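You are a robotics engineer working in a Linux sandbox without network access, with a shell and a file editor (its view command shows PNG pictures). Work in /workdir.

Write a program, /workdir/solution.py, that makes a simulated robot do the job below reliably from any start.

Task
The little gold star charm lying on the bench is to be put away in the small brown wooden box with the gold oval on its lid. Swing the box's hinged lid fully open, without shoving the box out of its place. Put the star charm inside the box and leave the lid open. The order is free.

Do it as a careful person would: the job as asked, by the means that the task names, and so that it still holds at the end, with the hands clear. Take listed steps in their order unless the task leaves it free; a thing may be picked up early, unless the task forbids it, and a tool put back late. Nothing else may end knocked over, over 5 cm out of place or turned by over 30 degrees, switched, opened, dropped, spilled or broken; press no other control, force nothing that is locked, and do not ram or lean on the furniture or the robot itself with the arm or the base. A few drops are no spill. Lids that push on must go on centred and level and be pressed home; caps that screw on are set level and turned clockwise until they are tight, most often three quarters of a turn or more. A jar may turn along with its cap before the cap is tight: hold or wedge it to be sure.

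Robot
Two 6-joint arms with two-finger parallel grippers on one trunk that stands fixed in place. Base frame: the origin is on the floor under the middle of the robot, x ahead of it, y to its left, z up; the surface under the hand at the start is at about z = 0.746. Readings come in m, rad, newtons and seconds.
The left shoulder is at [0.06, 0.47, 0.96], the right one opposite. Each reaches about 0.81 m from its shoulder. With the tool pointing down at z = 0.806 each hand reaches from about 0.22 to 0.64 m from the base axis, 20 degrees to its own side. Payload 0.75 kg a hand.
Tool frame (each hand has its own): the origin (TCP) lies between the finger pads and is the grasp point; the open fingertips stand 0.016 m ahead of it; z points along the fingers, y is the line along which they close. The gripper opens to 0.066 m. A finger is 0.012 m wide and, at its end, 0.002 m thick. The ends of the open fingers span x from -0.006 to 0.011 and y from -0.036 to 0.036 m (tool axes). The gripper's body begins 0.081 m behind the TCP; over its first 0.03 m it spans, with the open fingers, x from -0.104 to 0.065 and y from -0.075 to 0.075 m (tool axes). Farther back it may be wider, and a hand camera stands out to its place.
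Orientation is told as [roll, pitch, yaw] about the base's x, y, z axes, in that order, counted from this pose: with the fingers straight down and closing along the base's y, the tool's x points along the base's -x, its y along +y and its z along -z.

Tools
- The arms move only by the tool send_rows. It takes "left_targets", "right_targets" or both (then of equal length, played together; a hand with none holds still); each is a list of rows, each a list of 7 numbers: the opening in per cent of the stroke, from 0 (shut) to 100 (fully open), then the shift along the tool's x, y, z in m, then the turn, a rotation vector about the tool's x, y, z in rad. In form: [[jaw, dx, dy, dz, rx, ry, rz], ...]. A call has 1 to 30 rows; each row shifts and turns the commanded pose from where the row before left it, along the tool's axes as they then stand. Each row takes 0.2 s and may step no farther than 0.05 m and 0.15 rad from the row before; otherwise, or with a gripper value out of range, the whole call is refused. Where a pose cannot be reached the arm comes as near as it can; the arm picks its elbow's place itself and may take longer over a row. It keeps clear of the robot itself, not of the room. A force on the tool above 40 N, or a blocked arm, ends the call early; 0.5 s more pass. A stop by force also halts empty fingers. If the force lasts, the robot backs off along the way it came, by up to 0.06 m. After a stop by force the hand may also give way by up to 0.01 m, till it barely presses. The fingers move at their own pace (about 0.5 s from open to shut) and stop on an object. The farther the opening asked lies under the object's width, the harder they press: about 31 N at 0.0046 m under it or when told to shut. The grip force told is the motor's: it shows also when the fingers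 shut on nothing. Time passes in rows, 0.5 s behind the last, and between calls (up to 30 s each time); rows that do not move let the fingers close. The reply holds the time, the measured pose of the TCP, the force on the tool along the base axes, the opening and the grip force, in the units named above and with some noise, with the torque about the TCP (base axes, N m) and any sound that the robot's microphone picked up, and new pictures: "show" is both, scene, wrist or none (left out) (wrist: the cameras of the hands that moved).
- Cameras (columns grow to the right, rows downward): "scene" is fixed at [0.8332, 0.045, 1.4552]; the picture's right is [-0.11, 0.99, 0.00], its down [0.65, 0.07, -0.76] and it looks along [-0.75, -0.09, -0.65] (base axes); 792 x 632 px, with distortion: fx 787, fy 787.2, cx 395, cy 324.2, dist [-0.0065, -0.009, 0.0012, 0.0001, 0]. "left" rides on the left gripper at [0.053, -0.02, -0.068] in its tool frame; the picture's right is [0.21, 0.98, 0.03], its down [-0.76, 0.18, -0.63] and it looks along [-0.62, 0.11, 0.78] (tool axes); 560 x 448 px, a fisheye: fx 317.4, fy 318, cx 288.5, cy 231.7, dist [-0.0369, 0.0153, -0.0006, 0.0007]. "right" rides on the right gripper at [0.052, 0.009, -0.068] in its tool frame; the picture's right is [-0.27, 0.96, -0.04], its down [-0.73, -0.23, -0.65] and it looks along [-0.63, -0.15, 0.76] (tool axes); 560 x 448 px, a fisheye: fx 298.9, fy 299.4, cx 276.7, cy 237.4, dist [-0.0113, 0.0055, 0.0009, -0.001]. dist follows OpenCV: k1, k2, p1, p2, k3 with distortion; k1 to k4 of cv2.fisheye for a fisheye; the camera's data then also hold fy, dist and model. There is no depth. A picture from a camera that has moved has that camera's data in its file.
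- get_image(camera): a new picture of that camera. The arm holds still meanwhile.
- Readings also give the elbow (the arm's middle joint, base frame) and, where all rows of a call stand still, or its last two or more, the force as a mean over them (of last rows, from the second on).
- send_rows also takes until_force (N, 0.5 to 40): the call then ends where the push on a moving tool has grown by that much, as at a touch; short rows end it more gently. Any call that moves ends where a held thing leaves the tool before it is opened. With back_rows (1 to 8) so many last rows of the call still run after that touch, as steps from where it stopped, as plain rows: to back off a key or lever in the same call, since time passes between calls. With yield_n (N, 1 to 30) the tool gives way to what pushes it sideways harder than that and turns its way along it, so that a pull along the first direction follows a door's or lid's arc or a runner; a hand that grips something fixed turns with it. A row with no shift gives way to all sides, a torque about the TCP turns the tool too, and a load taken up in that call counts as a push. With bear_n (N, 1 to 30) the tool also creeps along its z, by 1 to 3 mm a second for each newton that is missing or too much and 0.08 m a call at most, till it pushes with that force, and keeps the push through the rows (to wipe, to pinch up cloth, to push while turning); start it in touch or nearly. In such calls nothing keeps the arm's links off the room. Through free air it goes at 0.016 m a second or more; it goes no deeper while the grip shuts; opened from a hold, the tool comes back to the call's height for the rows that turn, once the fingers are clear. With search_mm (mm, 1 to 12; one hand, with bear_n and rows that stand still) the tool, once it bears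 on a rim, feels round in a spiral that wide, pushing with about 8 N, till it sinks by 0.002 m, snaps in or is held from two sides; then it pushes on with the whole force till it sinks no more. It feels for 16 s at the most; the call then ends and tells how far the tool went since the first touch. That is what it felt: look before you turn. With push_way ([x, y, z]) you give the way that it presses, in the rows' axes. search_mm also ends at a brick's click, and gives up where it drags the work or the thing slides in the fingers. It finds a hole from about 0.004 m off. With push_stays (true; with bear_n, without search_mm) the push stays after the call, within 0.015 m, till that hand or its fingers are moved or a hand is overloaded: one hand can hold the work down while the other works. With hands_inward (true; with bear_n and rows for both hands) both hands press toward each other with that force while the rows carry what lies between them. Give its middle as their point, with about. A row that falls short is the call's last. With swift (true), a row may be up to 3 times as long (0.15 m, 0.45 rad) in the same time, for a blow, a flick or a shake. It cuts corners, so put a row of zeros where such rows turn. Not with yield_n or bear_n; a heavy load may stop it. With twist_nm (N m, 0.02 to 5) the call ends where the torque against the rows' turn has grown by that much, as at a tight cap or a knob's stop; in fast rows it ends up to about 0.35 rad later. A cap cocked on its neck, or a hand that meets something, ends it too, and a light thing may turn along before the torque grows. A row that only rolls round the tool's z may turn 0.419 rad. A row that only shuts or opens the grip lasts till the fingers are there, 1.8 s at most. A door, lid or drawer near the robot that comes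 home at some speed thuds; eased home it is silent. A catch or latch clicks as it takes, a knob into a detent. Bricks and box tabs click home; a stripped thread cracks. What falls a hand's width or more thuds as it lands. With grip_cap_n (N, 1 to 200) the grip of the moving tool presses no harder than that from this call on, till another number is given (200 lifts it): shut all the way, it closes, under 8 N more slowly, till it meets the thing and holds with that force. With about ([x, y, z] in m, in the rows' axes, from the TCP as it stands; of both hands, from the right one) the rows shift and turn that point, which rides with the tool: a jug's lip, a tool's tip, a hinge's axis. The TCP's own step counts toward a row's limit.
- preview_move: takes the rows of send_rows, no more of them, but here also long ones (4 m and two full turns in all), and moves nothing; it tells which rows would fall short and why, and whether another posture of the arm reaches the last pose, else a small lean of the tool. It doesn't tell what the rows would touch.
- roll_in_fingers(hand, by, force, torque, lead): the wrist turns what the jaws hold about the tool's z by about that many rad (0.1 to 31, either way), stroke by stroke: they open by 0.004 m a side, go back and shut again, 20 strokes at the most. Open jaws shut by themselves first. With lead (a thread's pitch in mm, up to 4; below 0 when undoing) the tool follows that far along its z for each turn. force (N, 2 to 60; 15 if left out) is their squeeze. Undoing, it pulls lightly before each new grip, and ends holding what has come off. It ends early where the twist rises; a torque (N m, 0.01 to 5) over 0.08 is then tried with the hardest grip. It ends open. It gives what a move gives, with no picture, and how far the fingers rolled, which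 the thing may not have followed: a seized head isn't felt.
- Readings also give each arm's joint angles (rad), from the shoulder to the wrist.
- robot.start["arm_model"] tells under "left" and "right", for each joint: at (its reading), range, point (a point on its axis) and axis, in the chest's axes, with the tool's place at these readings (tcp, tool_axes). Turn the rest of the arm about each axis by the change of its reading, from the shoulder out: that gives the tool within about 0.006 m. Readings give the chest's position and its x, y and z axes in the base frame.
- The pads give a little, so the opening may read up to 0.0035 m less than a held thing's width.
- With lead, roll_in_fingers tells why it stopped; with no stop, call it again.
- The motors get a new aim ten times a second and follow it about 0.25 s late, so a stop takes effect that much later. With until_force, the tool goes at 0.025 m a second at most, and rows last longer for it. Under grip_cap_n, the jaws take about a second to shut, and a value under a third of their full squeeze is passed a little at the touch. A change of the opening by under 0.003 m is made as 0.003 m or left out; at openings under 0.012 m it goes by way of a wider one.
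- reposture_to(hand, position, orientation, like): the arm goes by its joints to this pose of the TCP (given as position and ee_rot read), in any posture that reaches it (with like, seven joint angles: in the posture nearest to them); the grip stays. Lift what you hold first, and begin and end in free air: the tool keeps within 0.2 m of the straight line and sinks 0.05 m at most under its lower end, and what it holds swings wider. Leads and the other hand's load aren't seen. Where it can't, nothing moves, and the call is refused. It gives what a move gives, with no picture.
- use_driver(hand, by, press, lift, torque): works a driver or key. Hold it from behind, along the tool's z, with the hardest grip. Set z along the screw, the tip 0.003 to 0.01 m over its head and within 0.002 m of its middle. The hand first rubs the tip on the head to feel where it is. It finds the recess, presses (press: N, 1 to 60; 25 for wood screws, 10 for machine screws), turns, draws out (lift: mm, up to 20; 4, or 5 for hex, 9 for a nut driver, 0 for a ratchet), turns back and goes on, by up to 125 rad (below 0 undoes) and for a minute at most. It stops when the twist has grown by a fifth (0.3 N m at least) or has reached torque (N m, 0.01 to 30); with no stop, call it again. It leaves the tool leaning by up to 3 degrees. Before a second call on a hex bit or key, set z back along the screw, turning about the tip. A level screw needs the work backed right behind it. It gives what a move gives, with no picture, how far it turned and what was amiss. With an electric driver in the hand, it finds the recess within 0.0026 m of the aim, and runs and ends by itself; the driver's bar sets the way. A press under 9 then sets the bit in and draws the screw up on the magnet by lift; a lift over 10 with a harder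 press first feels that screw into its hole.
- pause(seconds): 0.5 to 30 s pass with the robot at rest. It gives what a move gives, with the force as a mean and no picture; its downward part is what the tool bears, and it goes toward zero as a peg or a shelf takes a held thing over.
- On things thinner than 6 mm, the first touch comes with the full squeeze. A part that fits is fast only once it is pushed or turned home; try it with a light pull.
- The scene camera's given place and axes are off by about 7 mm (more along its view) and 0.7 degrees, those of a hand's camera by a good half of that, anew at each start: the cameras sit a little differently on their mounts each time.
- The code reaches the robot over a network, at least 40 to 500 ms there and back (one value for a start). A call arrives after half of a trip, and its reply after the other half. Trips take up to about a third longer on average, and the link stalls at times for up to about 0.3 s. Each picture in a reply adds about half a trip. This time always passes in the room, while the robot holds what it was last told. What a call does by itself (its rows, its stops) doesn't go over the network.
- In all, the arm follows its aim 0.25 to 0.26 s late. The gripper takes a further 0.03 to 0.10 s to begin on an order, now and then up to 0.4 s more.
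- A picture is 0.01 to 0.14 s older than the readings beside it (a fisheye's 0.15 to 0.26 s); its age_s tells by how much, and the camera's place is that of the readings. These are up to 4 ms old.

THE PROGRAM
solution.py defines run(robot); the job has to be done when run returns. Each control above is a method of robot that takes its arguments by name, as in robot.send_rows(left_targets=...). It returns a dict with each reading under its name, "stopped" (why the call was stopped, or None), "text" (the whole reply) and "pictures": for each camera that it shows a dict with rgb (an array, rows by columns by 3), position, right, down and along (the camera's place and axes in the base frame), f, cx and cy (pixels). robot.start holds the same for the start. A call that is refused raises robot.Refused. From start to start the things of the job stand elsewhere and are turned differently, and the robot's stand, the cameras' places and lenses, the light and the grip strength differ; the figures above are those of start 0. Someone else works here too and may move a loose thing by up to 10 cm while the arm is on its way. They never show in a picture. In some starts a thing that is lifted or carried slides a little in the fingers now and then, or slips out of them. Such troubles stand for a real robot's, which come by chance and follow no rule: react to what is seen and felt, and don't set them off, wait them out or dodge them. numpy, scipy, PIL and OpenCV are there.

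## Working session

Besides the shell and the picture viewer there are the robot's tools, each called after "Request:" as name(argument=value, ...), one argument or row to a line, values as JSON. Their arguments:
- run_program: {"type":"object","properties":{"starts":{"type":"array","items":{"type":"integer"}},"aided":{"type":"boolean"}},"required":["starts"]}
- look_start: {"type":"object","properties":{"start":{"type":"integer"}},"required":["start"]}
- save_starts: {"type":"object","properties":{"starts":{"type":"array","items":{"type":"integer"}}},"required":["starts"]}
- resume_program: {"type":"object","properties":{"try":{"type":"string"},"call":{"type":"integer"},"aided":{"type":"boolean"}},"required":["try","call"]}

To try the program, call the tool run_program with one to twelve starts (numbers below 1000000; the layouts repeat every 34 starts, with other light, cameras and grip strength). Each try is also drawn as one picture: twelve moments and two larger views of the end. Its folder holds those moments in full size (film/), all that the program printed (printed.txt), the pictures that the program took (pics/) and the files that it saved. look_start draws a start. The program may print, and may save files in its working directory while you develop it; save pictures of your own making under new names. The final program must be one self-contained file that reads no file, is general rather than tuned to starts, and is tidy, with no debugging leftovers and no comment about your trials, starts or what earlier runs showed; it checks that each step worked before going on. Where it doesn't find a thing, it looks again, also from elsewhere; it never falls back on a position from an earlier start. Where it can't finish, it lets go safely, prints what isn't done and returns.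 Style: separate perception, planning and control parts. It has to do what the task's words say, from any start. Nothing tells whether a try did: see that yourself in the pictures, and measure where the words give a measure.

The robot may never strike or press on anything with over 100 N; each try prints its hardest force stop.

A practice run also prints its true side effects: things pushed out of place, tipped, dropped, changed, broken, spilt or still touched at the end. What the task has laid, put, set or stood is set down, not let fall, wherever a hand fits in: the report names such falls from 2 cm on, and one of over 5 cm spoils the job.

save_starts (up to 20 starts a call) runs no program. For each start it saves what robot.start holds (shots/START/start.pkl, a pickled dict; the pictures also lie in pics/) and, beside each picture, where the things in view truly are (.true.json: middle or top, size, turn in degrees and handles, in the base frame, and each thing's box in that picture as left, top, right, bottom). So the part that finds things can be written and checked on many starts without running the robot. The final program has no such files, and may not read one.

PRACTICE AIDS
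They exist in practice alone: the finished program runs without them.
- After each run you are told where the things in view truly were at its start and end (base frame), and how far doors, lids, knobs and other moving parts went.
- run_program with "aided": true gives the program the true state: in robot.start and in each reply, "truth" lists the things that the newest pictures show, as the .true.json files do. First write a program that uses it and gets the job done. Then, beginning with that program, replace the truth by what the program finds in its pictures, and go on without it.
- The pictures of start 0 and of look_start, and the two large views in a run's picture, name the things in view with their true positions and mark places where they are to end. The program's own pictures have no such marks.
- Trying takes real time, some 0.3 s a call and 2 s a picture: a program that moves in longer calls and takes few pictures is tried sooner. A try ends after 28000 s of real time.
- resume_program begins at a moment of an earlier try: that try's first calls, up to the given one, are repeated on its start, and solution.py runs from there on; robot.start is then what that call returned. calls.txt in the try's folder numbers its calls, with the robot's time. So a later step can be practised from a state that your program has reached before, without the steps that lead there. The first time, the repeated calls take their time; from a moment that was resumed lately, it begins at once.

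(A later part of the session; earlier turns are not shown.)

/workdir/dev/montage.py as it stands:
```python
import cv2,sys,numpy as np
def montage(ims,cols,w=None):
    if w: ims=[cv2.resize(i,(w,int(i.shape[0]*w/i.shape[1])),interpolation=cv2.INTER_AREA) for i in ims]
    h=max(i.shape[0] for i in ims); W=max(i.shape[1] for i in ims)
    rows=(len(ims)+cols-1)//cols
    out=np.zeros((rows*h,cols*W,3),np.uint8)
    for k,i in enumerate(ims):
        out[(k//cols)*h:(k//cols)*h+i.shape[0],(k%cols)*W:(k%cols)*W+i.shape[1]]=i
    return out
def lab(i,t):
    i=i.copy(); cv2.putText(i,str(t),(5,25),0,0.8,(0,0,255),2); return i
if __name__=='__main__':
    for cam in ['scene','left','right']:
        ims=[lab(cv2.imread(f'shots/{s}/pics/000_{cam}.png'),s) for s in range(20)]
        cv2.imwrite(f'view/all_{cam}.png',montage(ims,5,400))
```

View /workdir/view/all_scene.png

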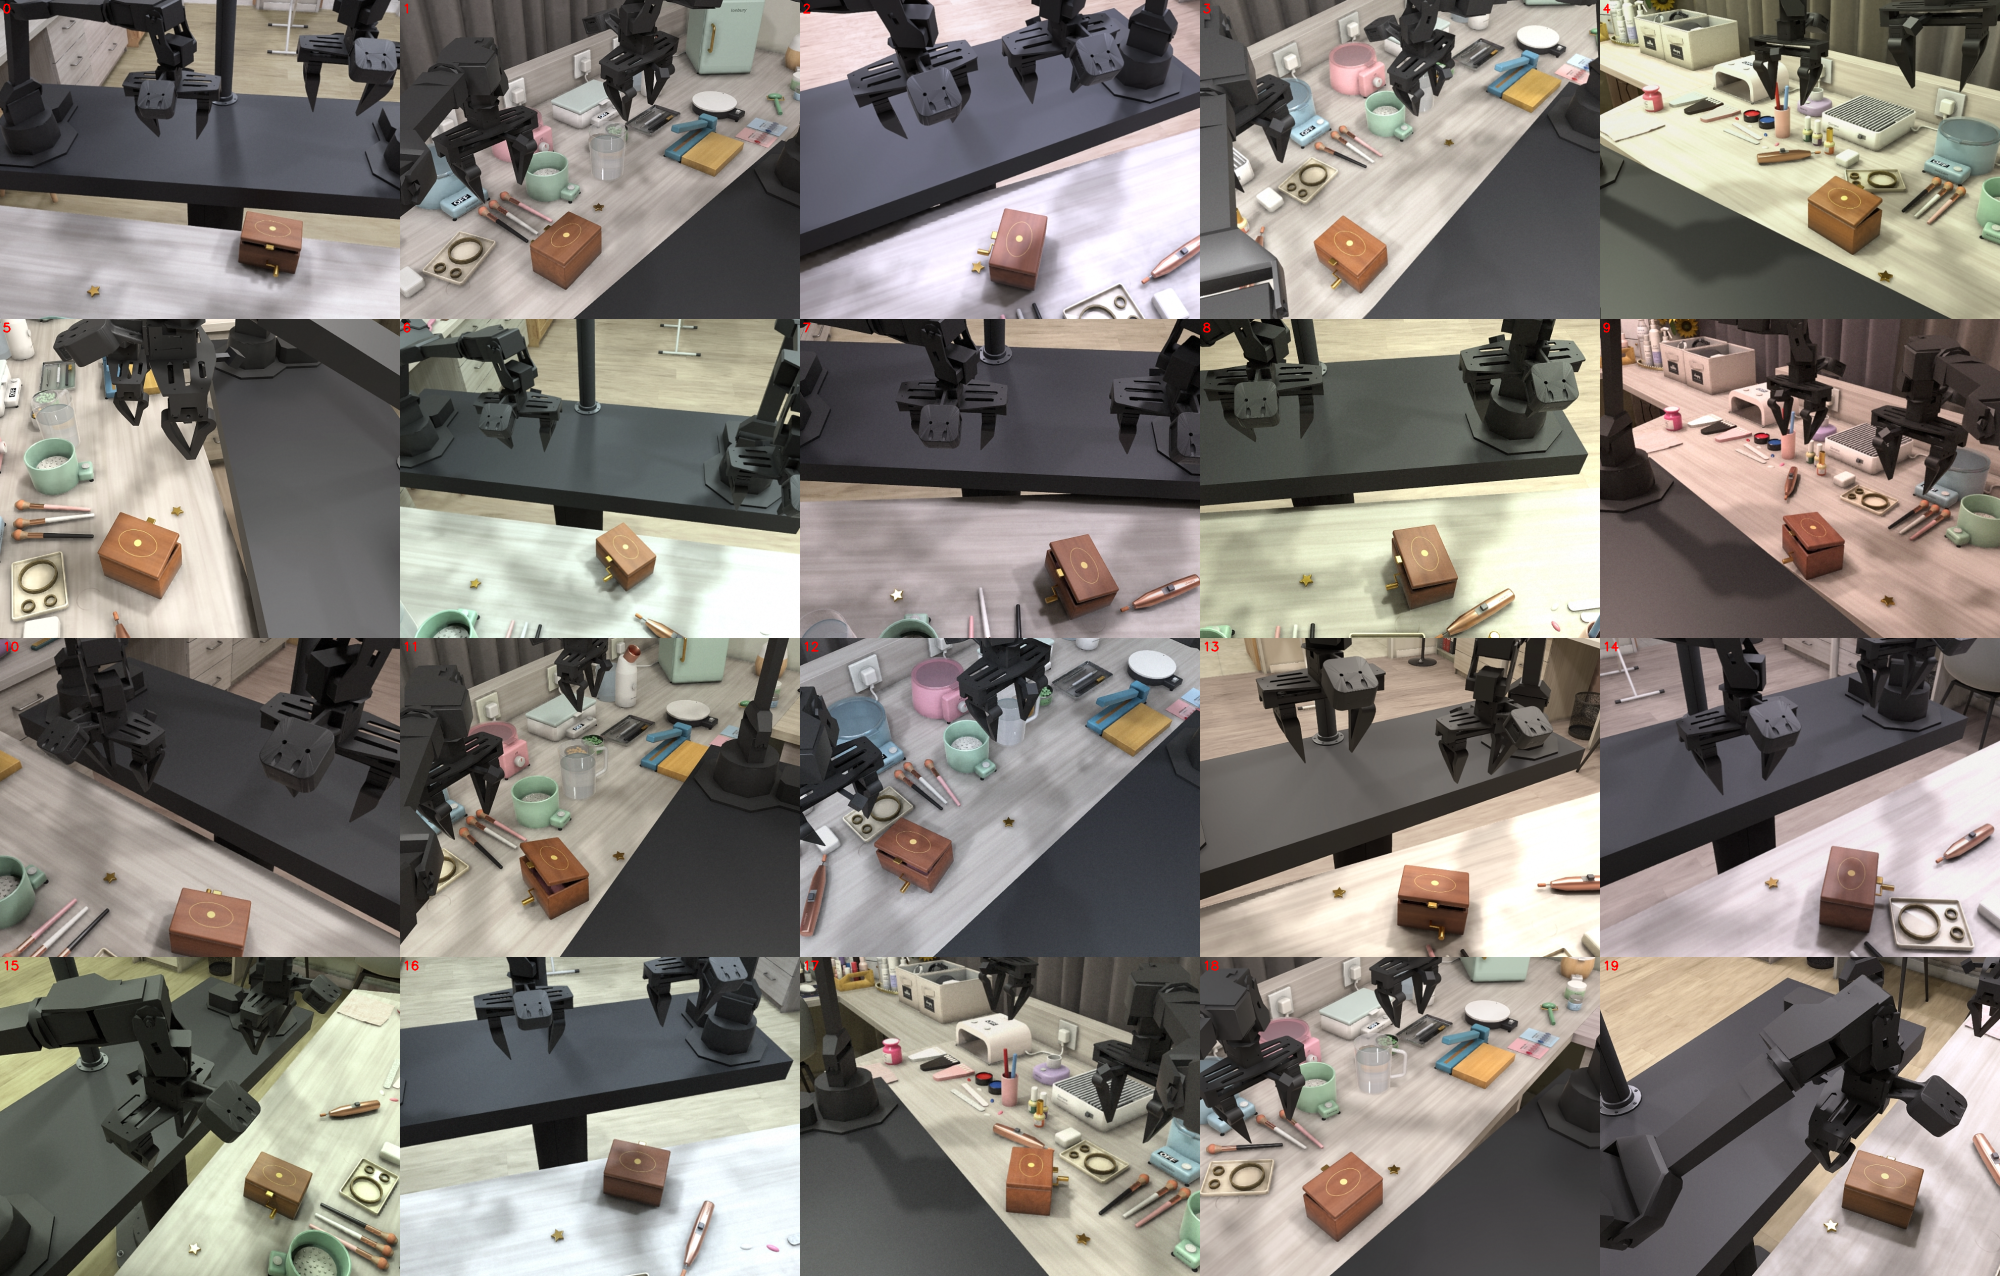

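View /workdir/view/all_left.png

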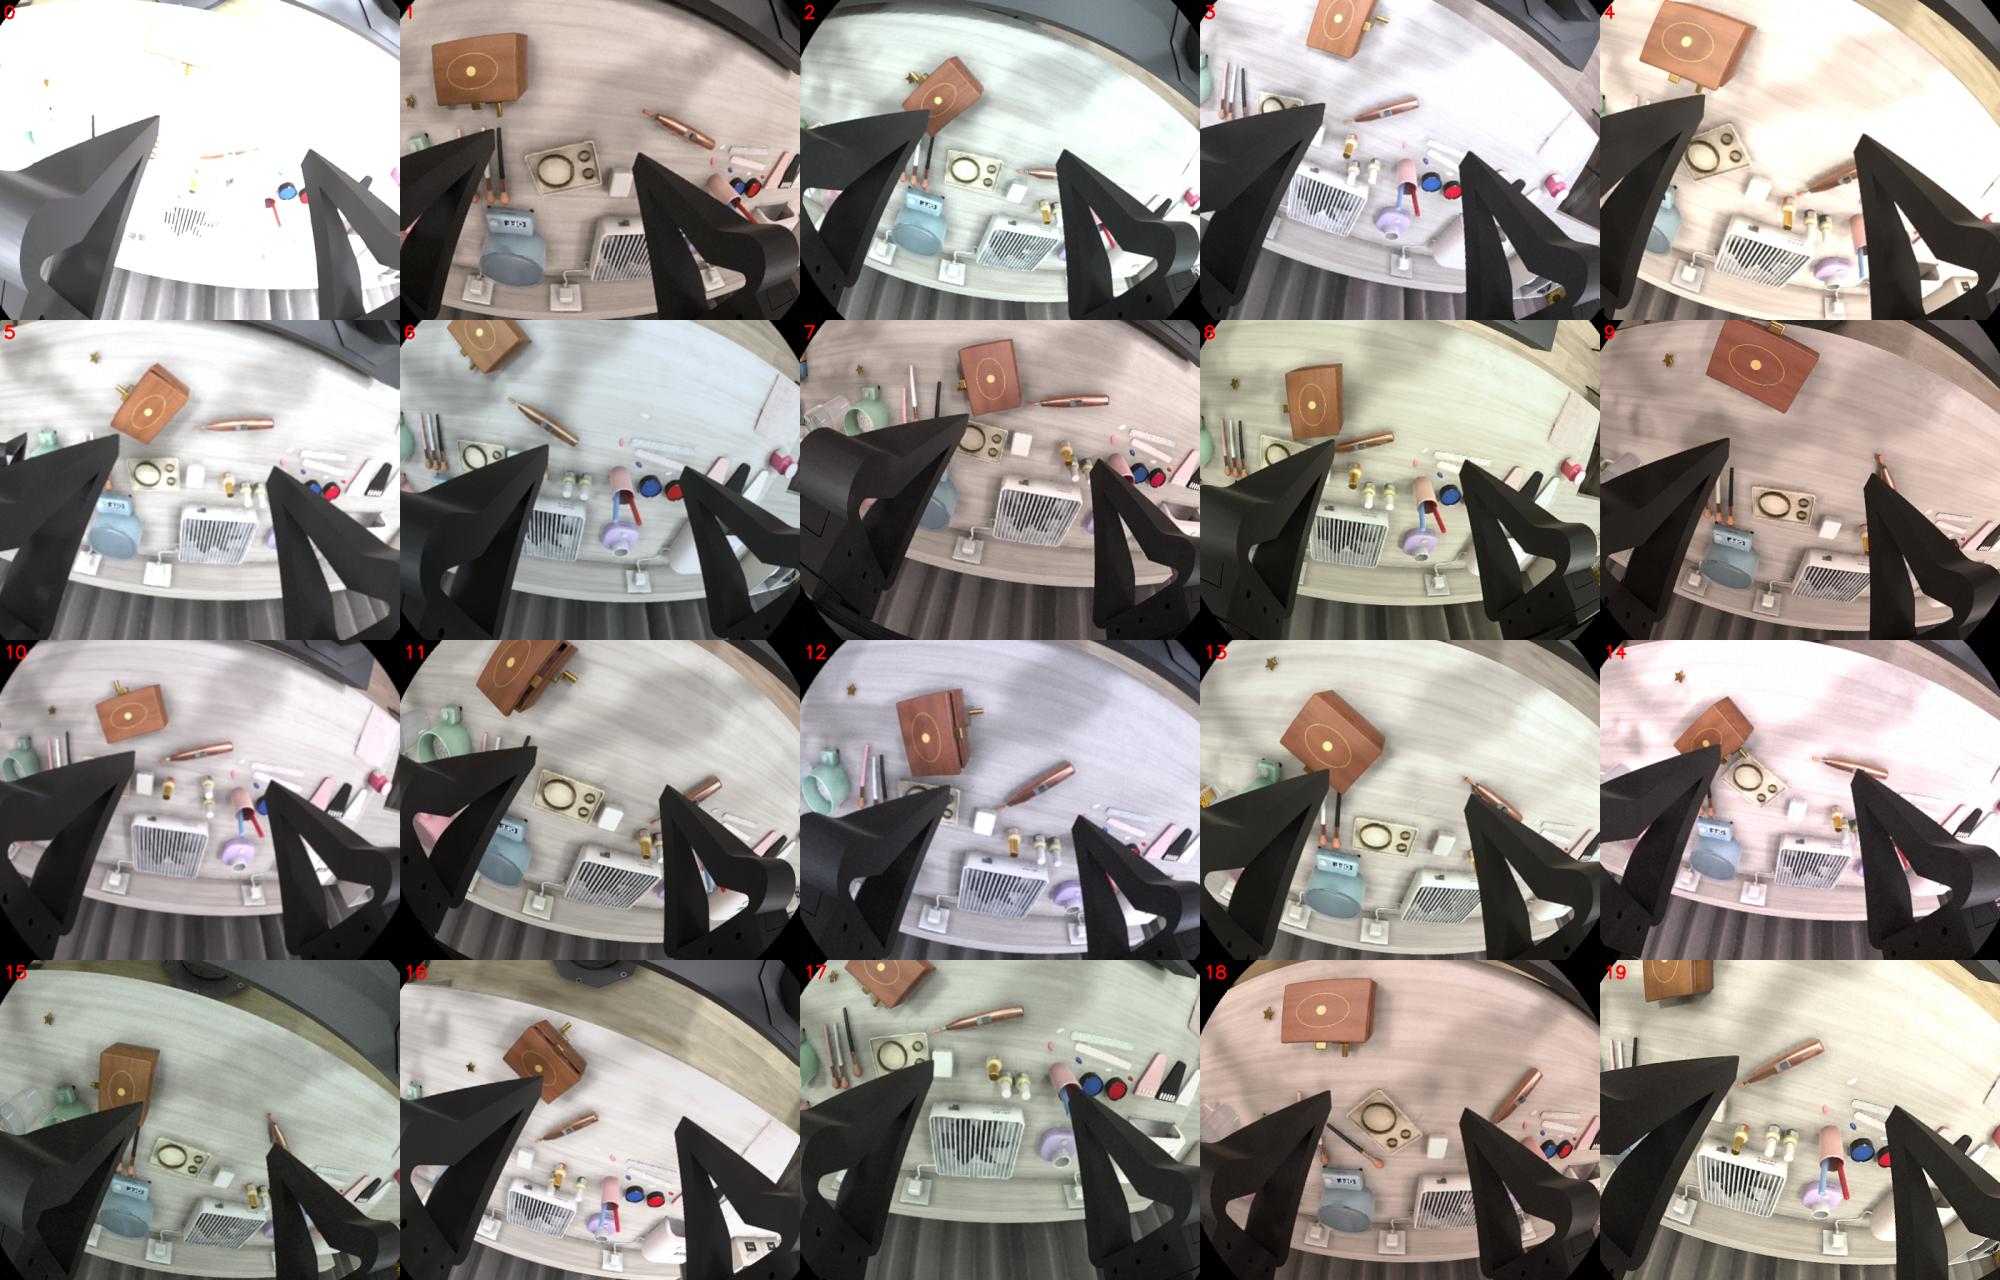

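View /workdir/view/all_right.png

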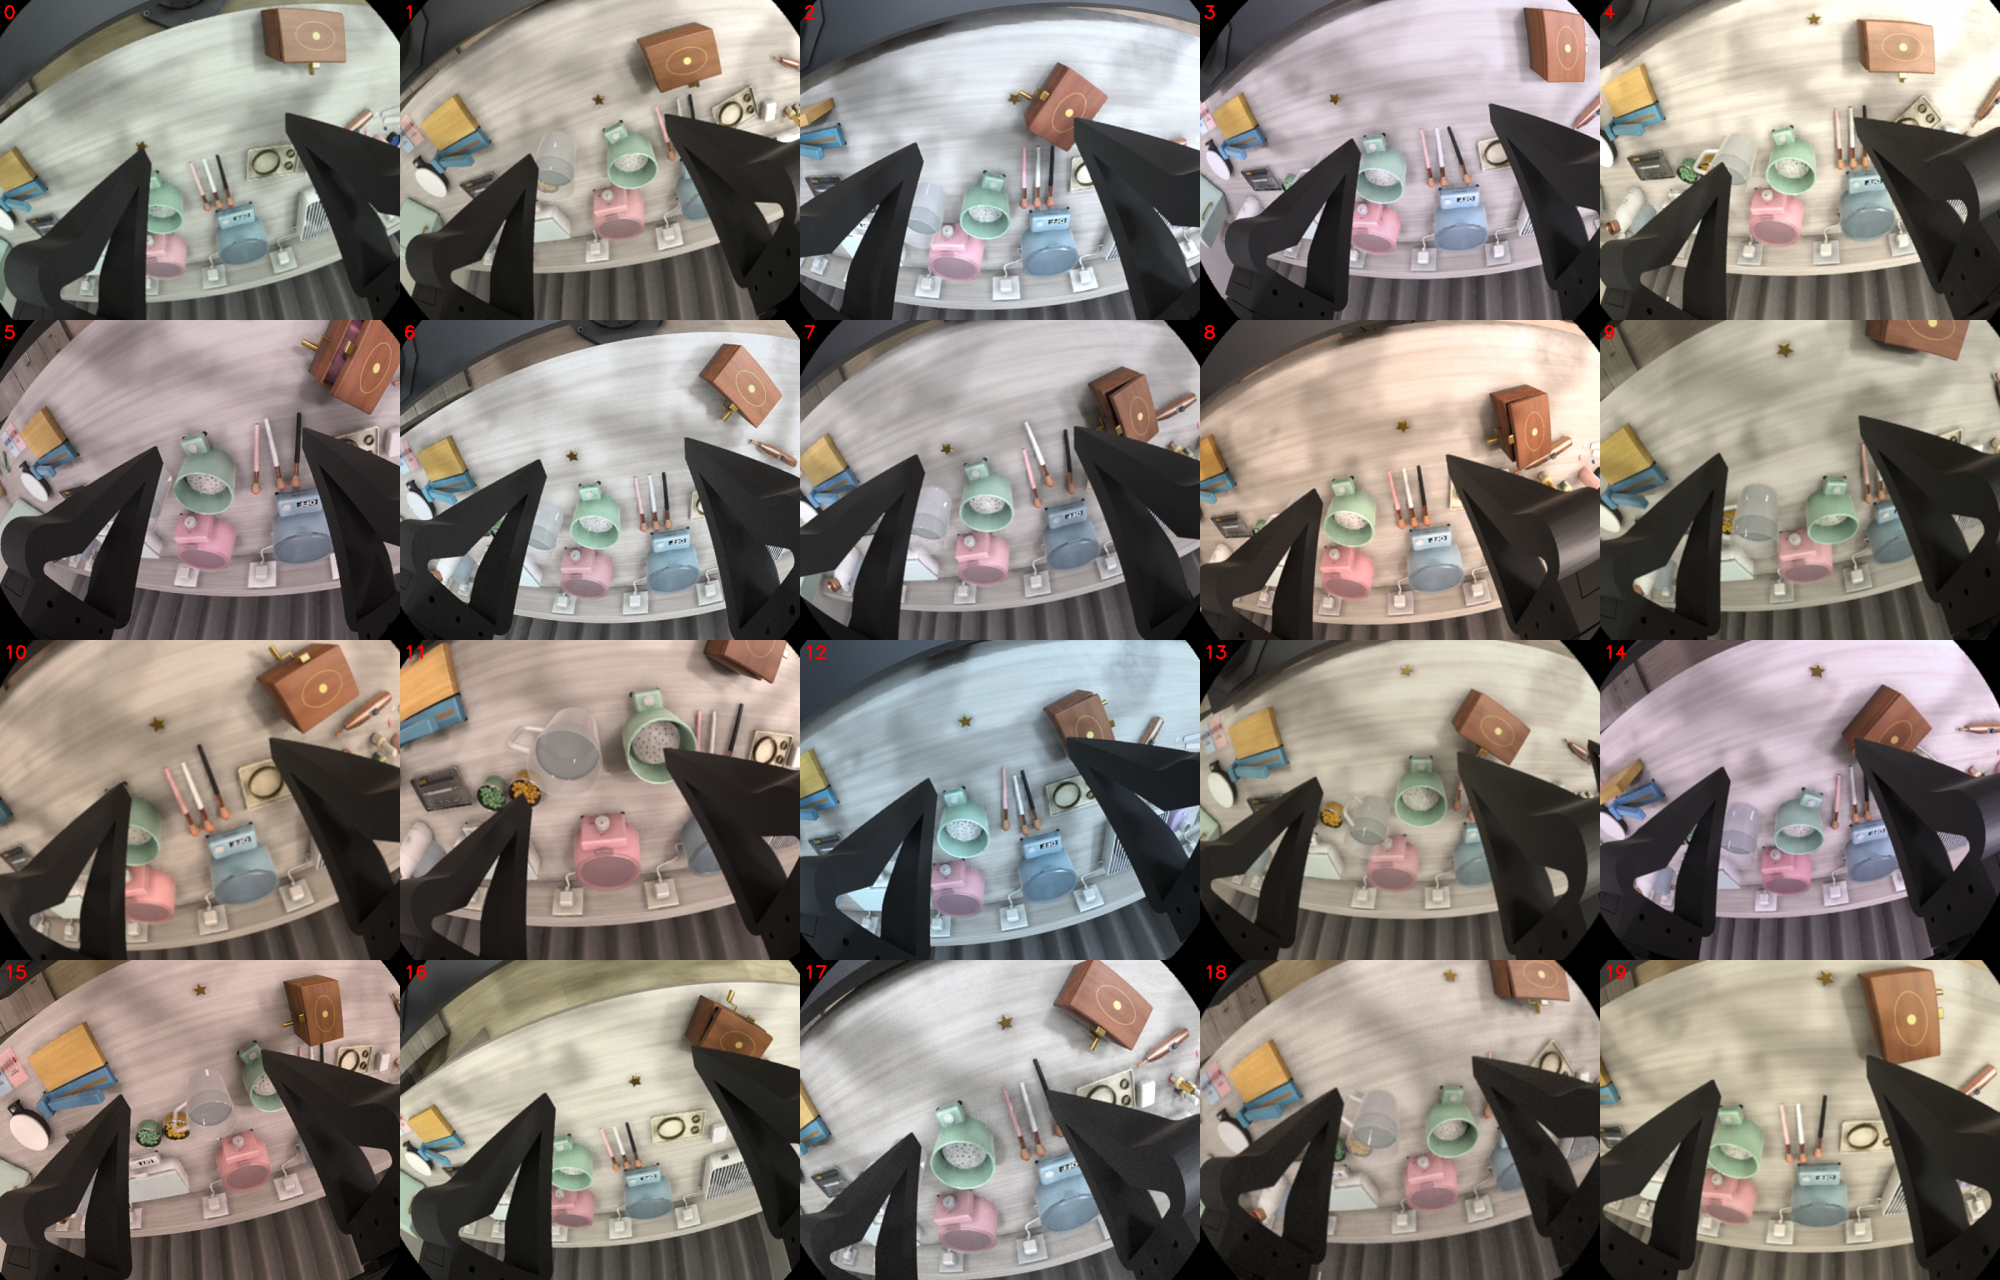

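```bash
cd /workdir; cat > dev/crops.py <<'E'
import cv2,json,numpy as np,sys
sys.path.insert(0,'dev')
from montage import *
ims=[];st=[]
for s in range(20):
    im=cv2.imread(f'shots/{s}/pics/000_scene.png')
    im=cv2.copyMakeBorder(im,150,150,150,150,0)
    T={t['name']:t for t in json.load(open(f'shots/{s}/pics/000_scene.true.json'))['things']}
    b=T['music box lid']['box']; c=((b[0]+b[2])//2+150,(b[1]+b[3])//2+15+150)
    ims.append(lab(cv2.resize(im[c[1]-100:c[1]+100,c[0]-100:c[0]+100],None,fx=2,fy=2,interpolation=cv2.INTER_CUBIC),s))
    b=T['star charm']['box']; c=((b[0]+b[2])//2+150,(b[1]+b[3])//2+150)
    st.append(lab(cv2.resize(im[c[1]-25:c[1]+25,c[0]-25:c[0]+25],None,fx=4,fy=4,interpolation=cv2.INTER_CUBIC),s))
cv2.imwrite('view/boxes.png',montage(ims,5))
cv2.imwrite('view/stars.png',montage(st,5))
E
python3 dev/crops.py
```

```text
(no output)
```

View /workdir/view/boxes.png

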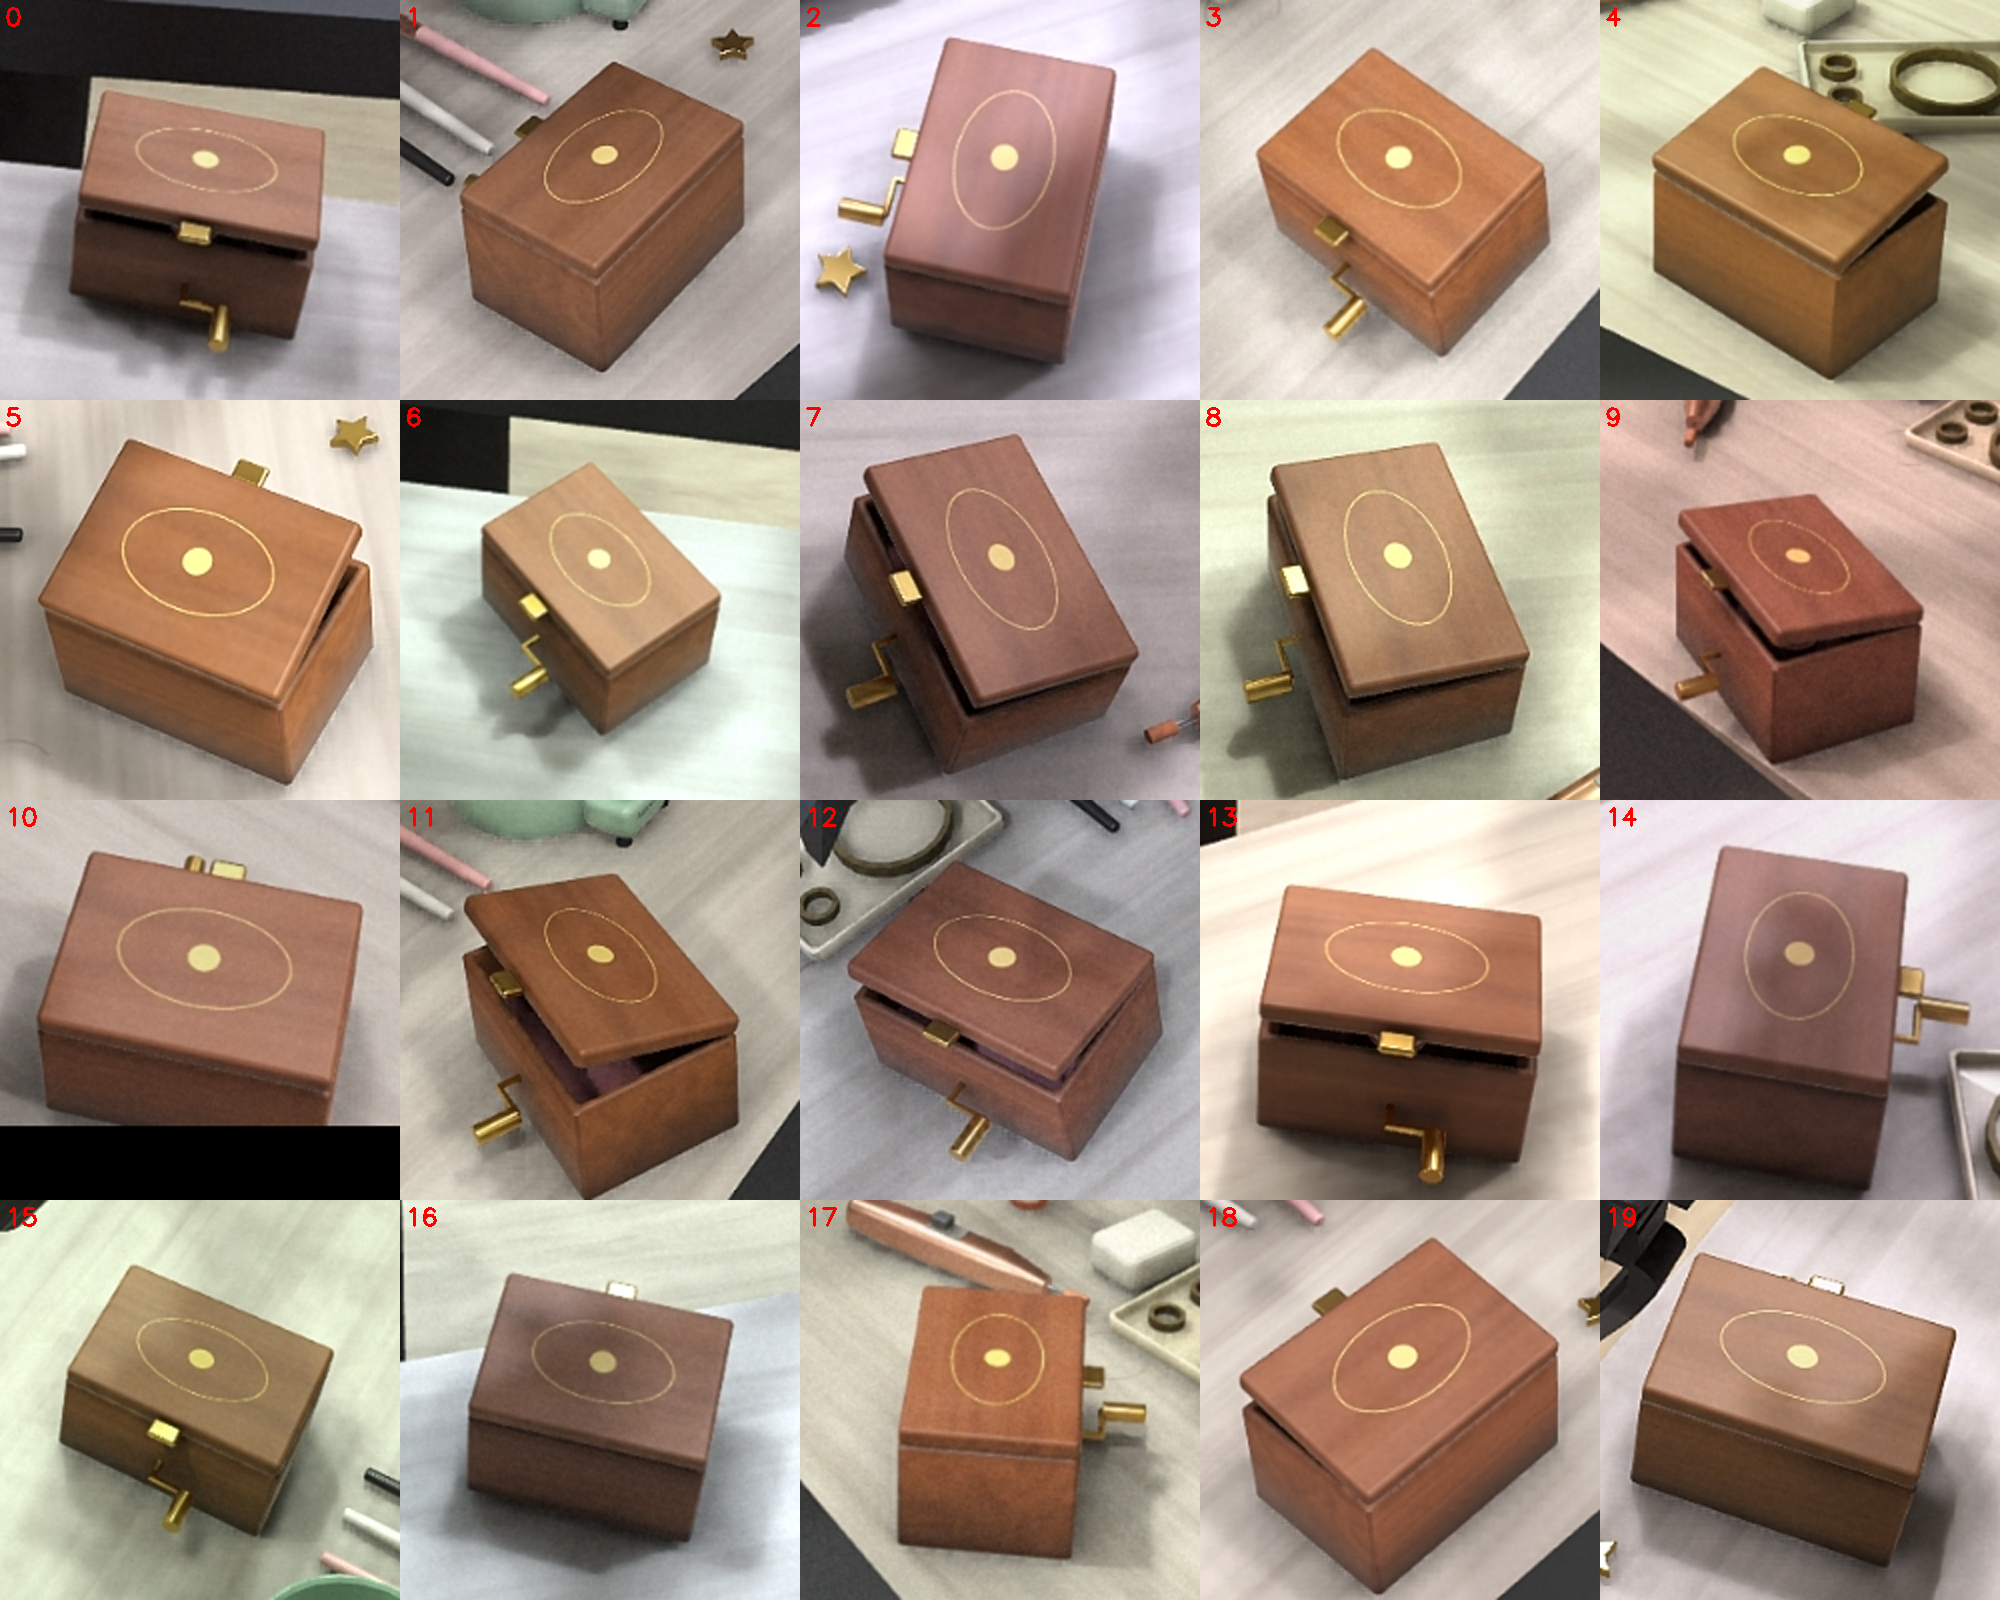

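View /workdir/view/stars.png

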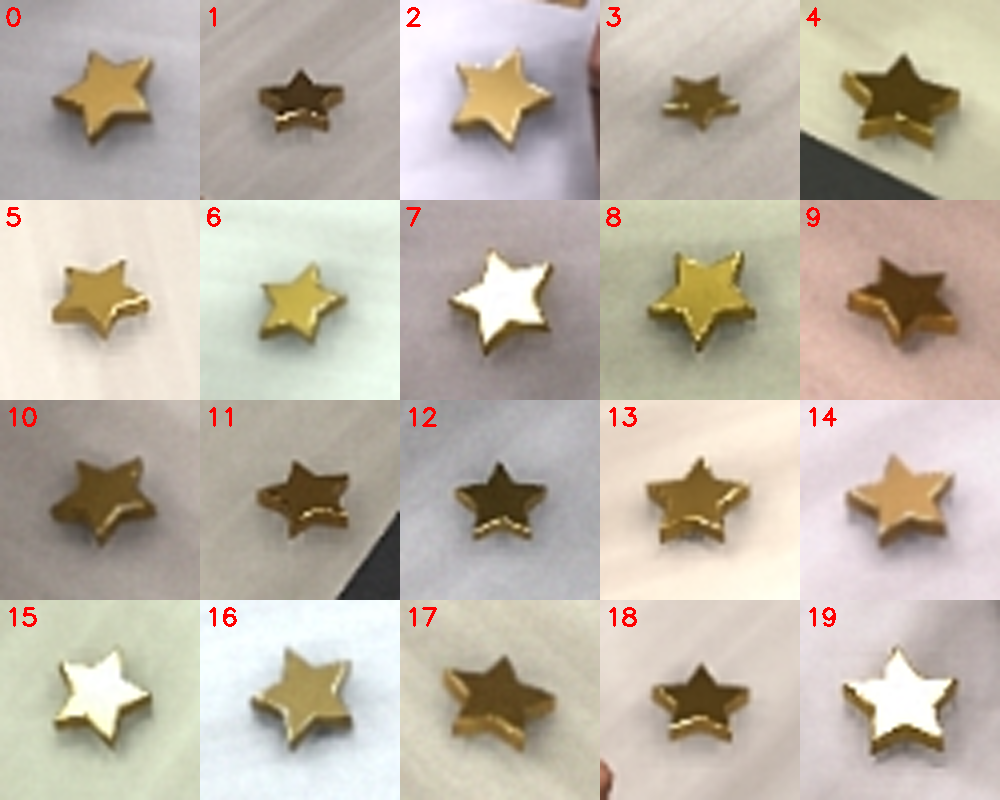

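```bash
cd /workdir; cat > dev/exp_base.py <<'E'
import numpy as np, pickle
from scipy.spatial.transform import Rotation as Rot
R0=np.diag([-1.,1,-1])
LOG=[]
def pose(r,h):
    return np.array(r[h+'_position']),Rot.from_euler('xyz',r[h+'_ee_rot']).as_matrix()@R0
def things(r):
    t=r.get('truth')
    if t is None: return {}
    if isinstance(t,dict): t=t.get('things',t)
    return {x['name']:x for x in t}
class Arm:
    def __init__(s,robot,h):
        s.robot=robot;s.h=h;s.p,s.R=pose(robot.start,h);s.jaw=100;s.r=robot.start
    def path(s,poses,jaw=None,step=0.03,rstep=0.12,hold=0,tag='',**kw):
        if jaw is not None: s.jaw=jaw
        rows=[]
        for p,R in poses:
            p0,Ra=s.p,s.R
            rv=Rot.from_matrix(Ra.T@R).as_rotvec()
            n=max(1,int(np.ceil(np.linalg.norm(p-p0)/step)),int(np.ceil(np.linalg.norm(rv)/rstep)))
            for k in range(1,n+1):
                pk=p0+(p-p0)*k/n;Rk=Ra@Rot.from_rotvec(rv*k/n).as_matrix()
                rows.append([s.jaw,*map(float,s.R.T@(pk-s.p)),*map(float,rv/n)])
                s.p,s.R=pk,Rk
        rows+=[[s.jaw,0,0,0,0,0,0]]*hold
        while rows:
            k=dict(kw)
            if len(rows)>30: k.pop('show',None)
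            r=s.robot.send_rows(**{s.h+'_targets':rows[:30]},**k);rows=rows[30:]
        s.r=r
        p,R=pose(r,s.h)
        T=things(r)
        ex=''
        if 'music box lid' in T: ex+=f" lid {T['music box lid']['now']}"
        if 'music box' in T: ex+=f" box {T['music box']['centre']} {T['music box']['yaw']} {T['music box']['tilt']}"
        print(len(LOG),tag,'t',r['clock'],'cmd',s.p.round(4),'err mm',((p-s.p)*1e3).round(1),'deg',np.degrees(Rot.from_matrix(R@s.R.T).as_rotvec()).round(1),'F',r[s.h+'_force'],'w',r[s.h+'_width'],r[s.h+'_grasp_force'],r['stopped'],ex)
        LOG.append(dict(tag=tag,h=s.h,p=s.p,R=s.R,r=r))
        return r
    def go(s,p,R=None,**kw):
        return s.path([(np.array(p,float),s.R if R is None else R)],**kw)
def frame(x,z):
    z=np.array(z,float);z/=np.linalg.norm(z);x=np.array(x,float);x=x-z*(x@z);x/=np.linalg.norm(x)
    return np.c_[x,np.cross(z,x),z]
def run(robot):
    try: main(robot)
    finally: pickle.dump(dict(start=robot.start,log=LOG),open('log.pkl','wb'))
E
cat > dev/e1.py <<'E'
def main(robot):
    T=things(robot.start)
    lid=T['music box lid'];ax=np.array(lid['axis']);ax/=np.linalg.norm(ax)
    up=np.array([0,0,1.]);f=np.cross(up,ax);H=np.array(lid['handles'][0]);P=np.array(lid['pivot'])
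    a=Arm(robot,'left')
    R=frame(f,-up)
    r=a.go(a.p,hold=2,tag='still');print(r['text'])
    a.go(a.p,hold=2,tag='still')
    a.go(H+up*0.16+f*0.02,R,hold=2,show='both',tag='high')
    a.go(a.p,hold=2,tag='still')
    a.go(H+up*0.08,R,hold=2,show='both',tag='mid')
    a.go(a.p,jaw=0,hold=3,show='wrist',tag='shut')
    a.go(a.p,jaw=50,hold=3,show='wrist',tag='half')
    r=a.go(H+up*0.04,R,hold=2,show='both',tag='low');print(r['text'])
    for d in ([1,0,0],[-1,0,0],[0,1,0],[0,-1,0],[0,0,1],[0,0,-1]):
        for k in range(4):
            a.go(a.p+np.array(d)*0.003,tag=str(d))
    print(robot.preview_move(left_targets=[[50,0,0,-0.1,0,0,0],[50,-0.4,0,0,0,0,0]]))
    r=robot.get_image(camera='left');print(r.keys(),r['text'])
E
cat dev/exp_base.py dev/e1.py > solution.py
```

```text
(no output)
```

Request:
run_program(
  starts=[6],
  aided=true,
)

```text
start 6: the program ran to its end; ended at 35 s after 34 calls; force stops 0; side effects: none; picture: runs/002_start6/film.png
truly, at the start (base frame, m): music box lid middle [0.317, 0.182, 0.815], turned to -0.0 degrees (shut 0.0, open 100.0); star charm middle [0.424, -0.153, 0.75], turned -70.0 degrees; music box middle [0.317, 0.182, 0.778], turned 45.0 degrees; gel brush middle [0.58, 0.464, 0.827], turned -90.0 degrees; nail drill switch middle [0.487, 0.31, 0.777], slid to 0.0 (shut 0.0, open 0.008); gel brush middle [0.58, 0.491, 0.827], turned -90.0 degrees; nail drill middle [0.486, 0.307, 0.76], turned -116.0 degrees; loose nail tip middle [0.435, 0.493, 0.75], turned 1.0 degrees; nail polish cap middle [0.606, 0.403, 0.802], turned -114.0 degrees; nail polish cap middle [0.606, 0.367, 0.802], turned -87.0 degrees; music box crank middle [0.373, 0.15, 0.777], turned to 0.5 degrees (shut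 0.0, open 360.0); loose nail tip middle [0.503, 0.462, 0.75], turned -80.0 degrees; gel brush pot middle [0.58, 0.478, 0.79], turned -90.0 degrees; nail drill bit middle [0.447, 0.228, 0.759], turned to 0.0 degrees (shut 0.0, open 360.0); nail polish bottle middle [0.606, 0.403, 0.771], turned -114.0 degrees; emery board middle [0.492, 0.557, 0.749], turned -87.0 degrees
truly, at the end (base frame, m): music box lid middle [0.317, 0.182, 0.815], turned to -0.0 degrees (shut 0.0, open 100.0); star charm middle [0.424, -0.153, 0.75], turned -70.0 degrees; music box middle [0.317, 0.182, 0.778], turned 45.0 degrees; music box crank middle [0.373, 0.15, 0.777], turned to 0.5 degrees (shut 0.0, open 360.0); nail drill bit middle [0.447, 0.228, 0.759], turned to 0.0 degrees (shut 0.0, open 360.0); nail drill switch middle [0.487, 0.31, 0.777], slid to 0.0 (shut 0.0, open 0.008); nail drill middle [0.486, 0.307, 0.76], turned -116.0 degrees; ring middle [0.581, 0.19, 0.754], turned -90.0 degrees; felt cleaning pad middle [0.582, 0.243, 0.761]; bangle middle [0.598, 0.128, 0.756], turned -90.0 degrees; ring dish middle [0.598, 0.146, 0.754], turned -90.0 degrees; make-up brush middle [0.574, 0.023, 0.757], turned 0.0 degrees; make-up brush middle [0.574, -0.007, 0.757], turned 0.0 degrees; make-up brush middle [0.575, -0.037, 0.757], turned 0.0 degrees; brush washer key middle [0.507, -0.138, 0.775], slid to -0.0 (shut 0.0, open 0.002); loose nail tip middle [0.503, 0.462, 0.75], turned -80.0 degrees
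truly, parts that move: music box lid turns from 0 (shut) to 100 (open) degrees: -0 at the start, -0 to -0 on the way, -0 at the end; nail drill switch slides from 0 (shut) to 8 (open) mm: 0 at the start, 0 to 0 on the way, 0 at the end; music box crank turns from 0 (shut) to 360 (open) degrees: 0.5 at the start, 0.5 to 0.5 on the way, 0.5 at the end; nail drill bit turns from 0 (shut) to 360 (open) degrees: 0 at the start, 0 to 0 on the way, 0 at the end; brush washer key slides from 0 (shut) to 2 (open) mm: -0 at the start, -0 to -0 on the way, -0 at the end
2, 0.811], 'now': -0.0, 'shut_open': [0.0, 100.0]}, {'name': 'star charm', 'centre': [0.424, -0.153, 0.75], 'size': [0.025, 0.027, 0.006], 'yaw': -70.0, 'tilt': 0, 'foot_top_z': [0.747, 0.753]}, {'name': 'music box', 'centre': [0.317, 0.182, 0.778], 'size': [0.12, 0.085, 0.062], 'yaw': 45.0, 'tilt': 0, 'foot_top_z': [0.747, 0.809]}, {'name': 'music box crank', 'centre': [0.373, 0.15, 0.777], 'handles': [[0.378, 0.148, 0.777]], 'moves': 'turns', 'axis': [-0.71, 0.71, 0.0], 'pivot': [0.348, 0.15, 0.777], 'now': 0.5, 'shut_open': [0.0, 360.0]}, {'name': 'nail drill bit', 'centre': [0.447, 0.228, 0.759], 'moves': 'turns', 'axis': [-0.44, -0.9, -0.02], 'pivot': [0.455, 0.244, 0.759], 'now': 0.0, 'shut_open': [0.0, 360.0]}, {'name': 'nail drill switch', 'centre': [0.487, 0.31, 0.777], 'handles': [[0.487, 0.31, 0.78]], 'moves': 'slides', 'axis': [-0.44, -0.9, -0.02], 'now': 0.0, 'shut_open': [0.0, 0.008]}, {'name': 'nail drill', 'centre': [0.486, 0.307, 0.76], 'size': [0.14, 0.026, 0.026], 'yaw': -116.0, 'tilt': 1, 'foot_top_z': [0.746, 0.774]}, {'name': 'ring', 'centre': [0.581, 0.19, 0.754], 'size': [0.021, 0.021, 0.006], 'yaw': -90.0, 'tilt': 0, 'foot_top_z': [0.751, 0.757]}, {'name': 'felt cleaning pad', 'centre': [0.582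, 0.243, 0.761], 'corners': [[0.607, 0.224, 0.767], [0.607, 0.261, 0.767], [0.557, 0.261, 0.767], [0.557, 0.224, 0.767]], 'top_z': 0.773}, {'name': 'bangle', 'centre': [0.598, 0.128, 0.756], 'size': [0.068, 0.068, 0.009], 'yaw': -90.0, 'tilt': 0, 'foot_top_z': [0.751, 0.76]}, {'name': 'ring dish', 'centre': [0.598, 0.146, 0.754], 'size': [0.131, 0.09, 0.012], 'yaw': -90.0, 'tilt': 0, 'foot_top_z': [0.747, 0.76]}, {'name': 'make-up brush', 'centre': [0.574, 0.023, 0.757], 'size': [0.16, 0.02, 0.02], 'yaw': 0.0, 'tilt': 0, 'foot_top_z': [0.747, 0.768]}, {'name': 'nail polish bottle', 'centre': [0.603, 0.303, 0.771], 'size': [0.029, 0.029, 0.047], 'yaw': -91.0, 'tilt': 0, 'foot_top_z': [0.747, 0.794]}, {'name': 'make-up brush', 'centre': [0.574, -0.007, 0.757], 'size': [0.16, 0.02, 0.02], 'yaw': 0.0, 'tilt': 0, 'foot_top_z': [0.747, 0.768]}, {'name': 'make-up brush', 'centre': [0.575, -0.037, 0.757], 'size': [0.16, 0.02, 0.02], 'yaw': 0.0, 'tilt': 0, 'foot_top_z': [0.747, 0.768]}, {'name': 'brush washer key', 'centre': [0.507, -0.138, 0.775], 'handles': [[0.507, -0.138, 0.777]], 'moves': 'slides', 'axis': [0.0, 0.0, -1.0], 'now': -0.0, 'shut_open': [0.0, 0.002]}], 'pictures': {}}
dict_keys(['stopped', 'text', 'taken', 'truth', 'pictures']) taken
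```

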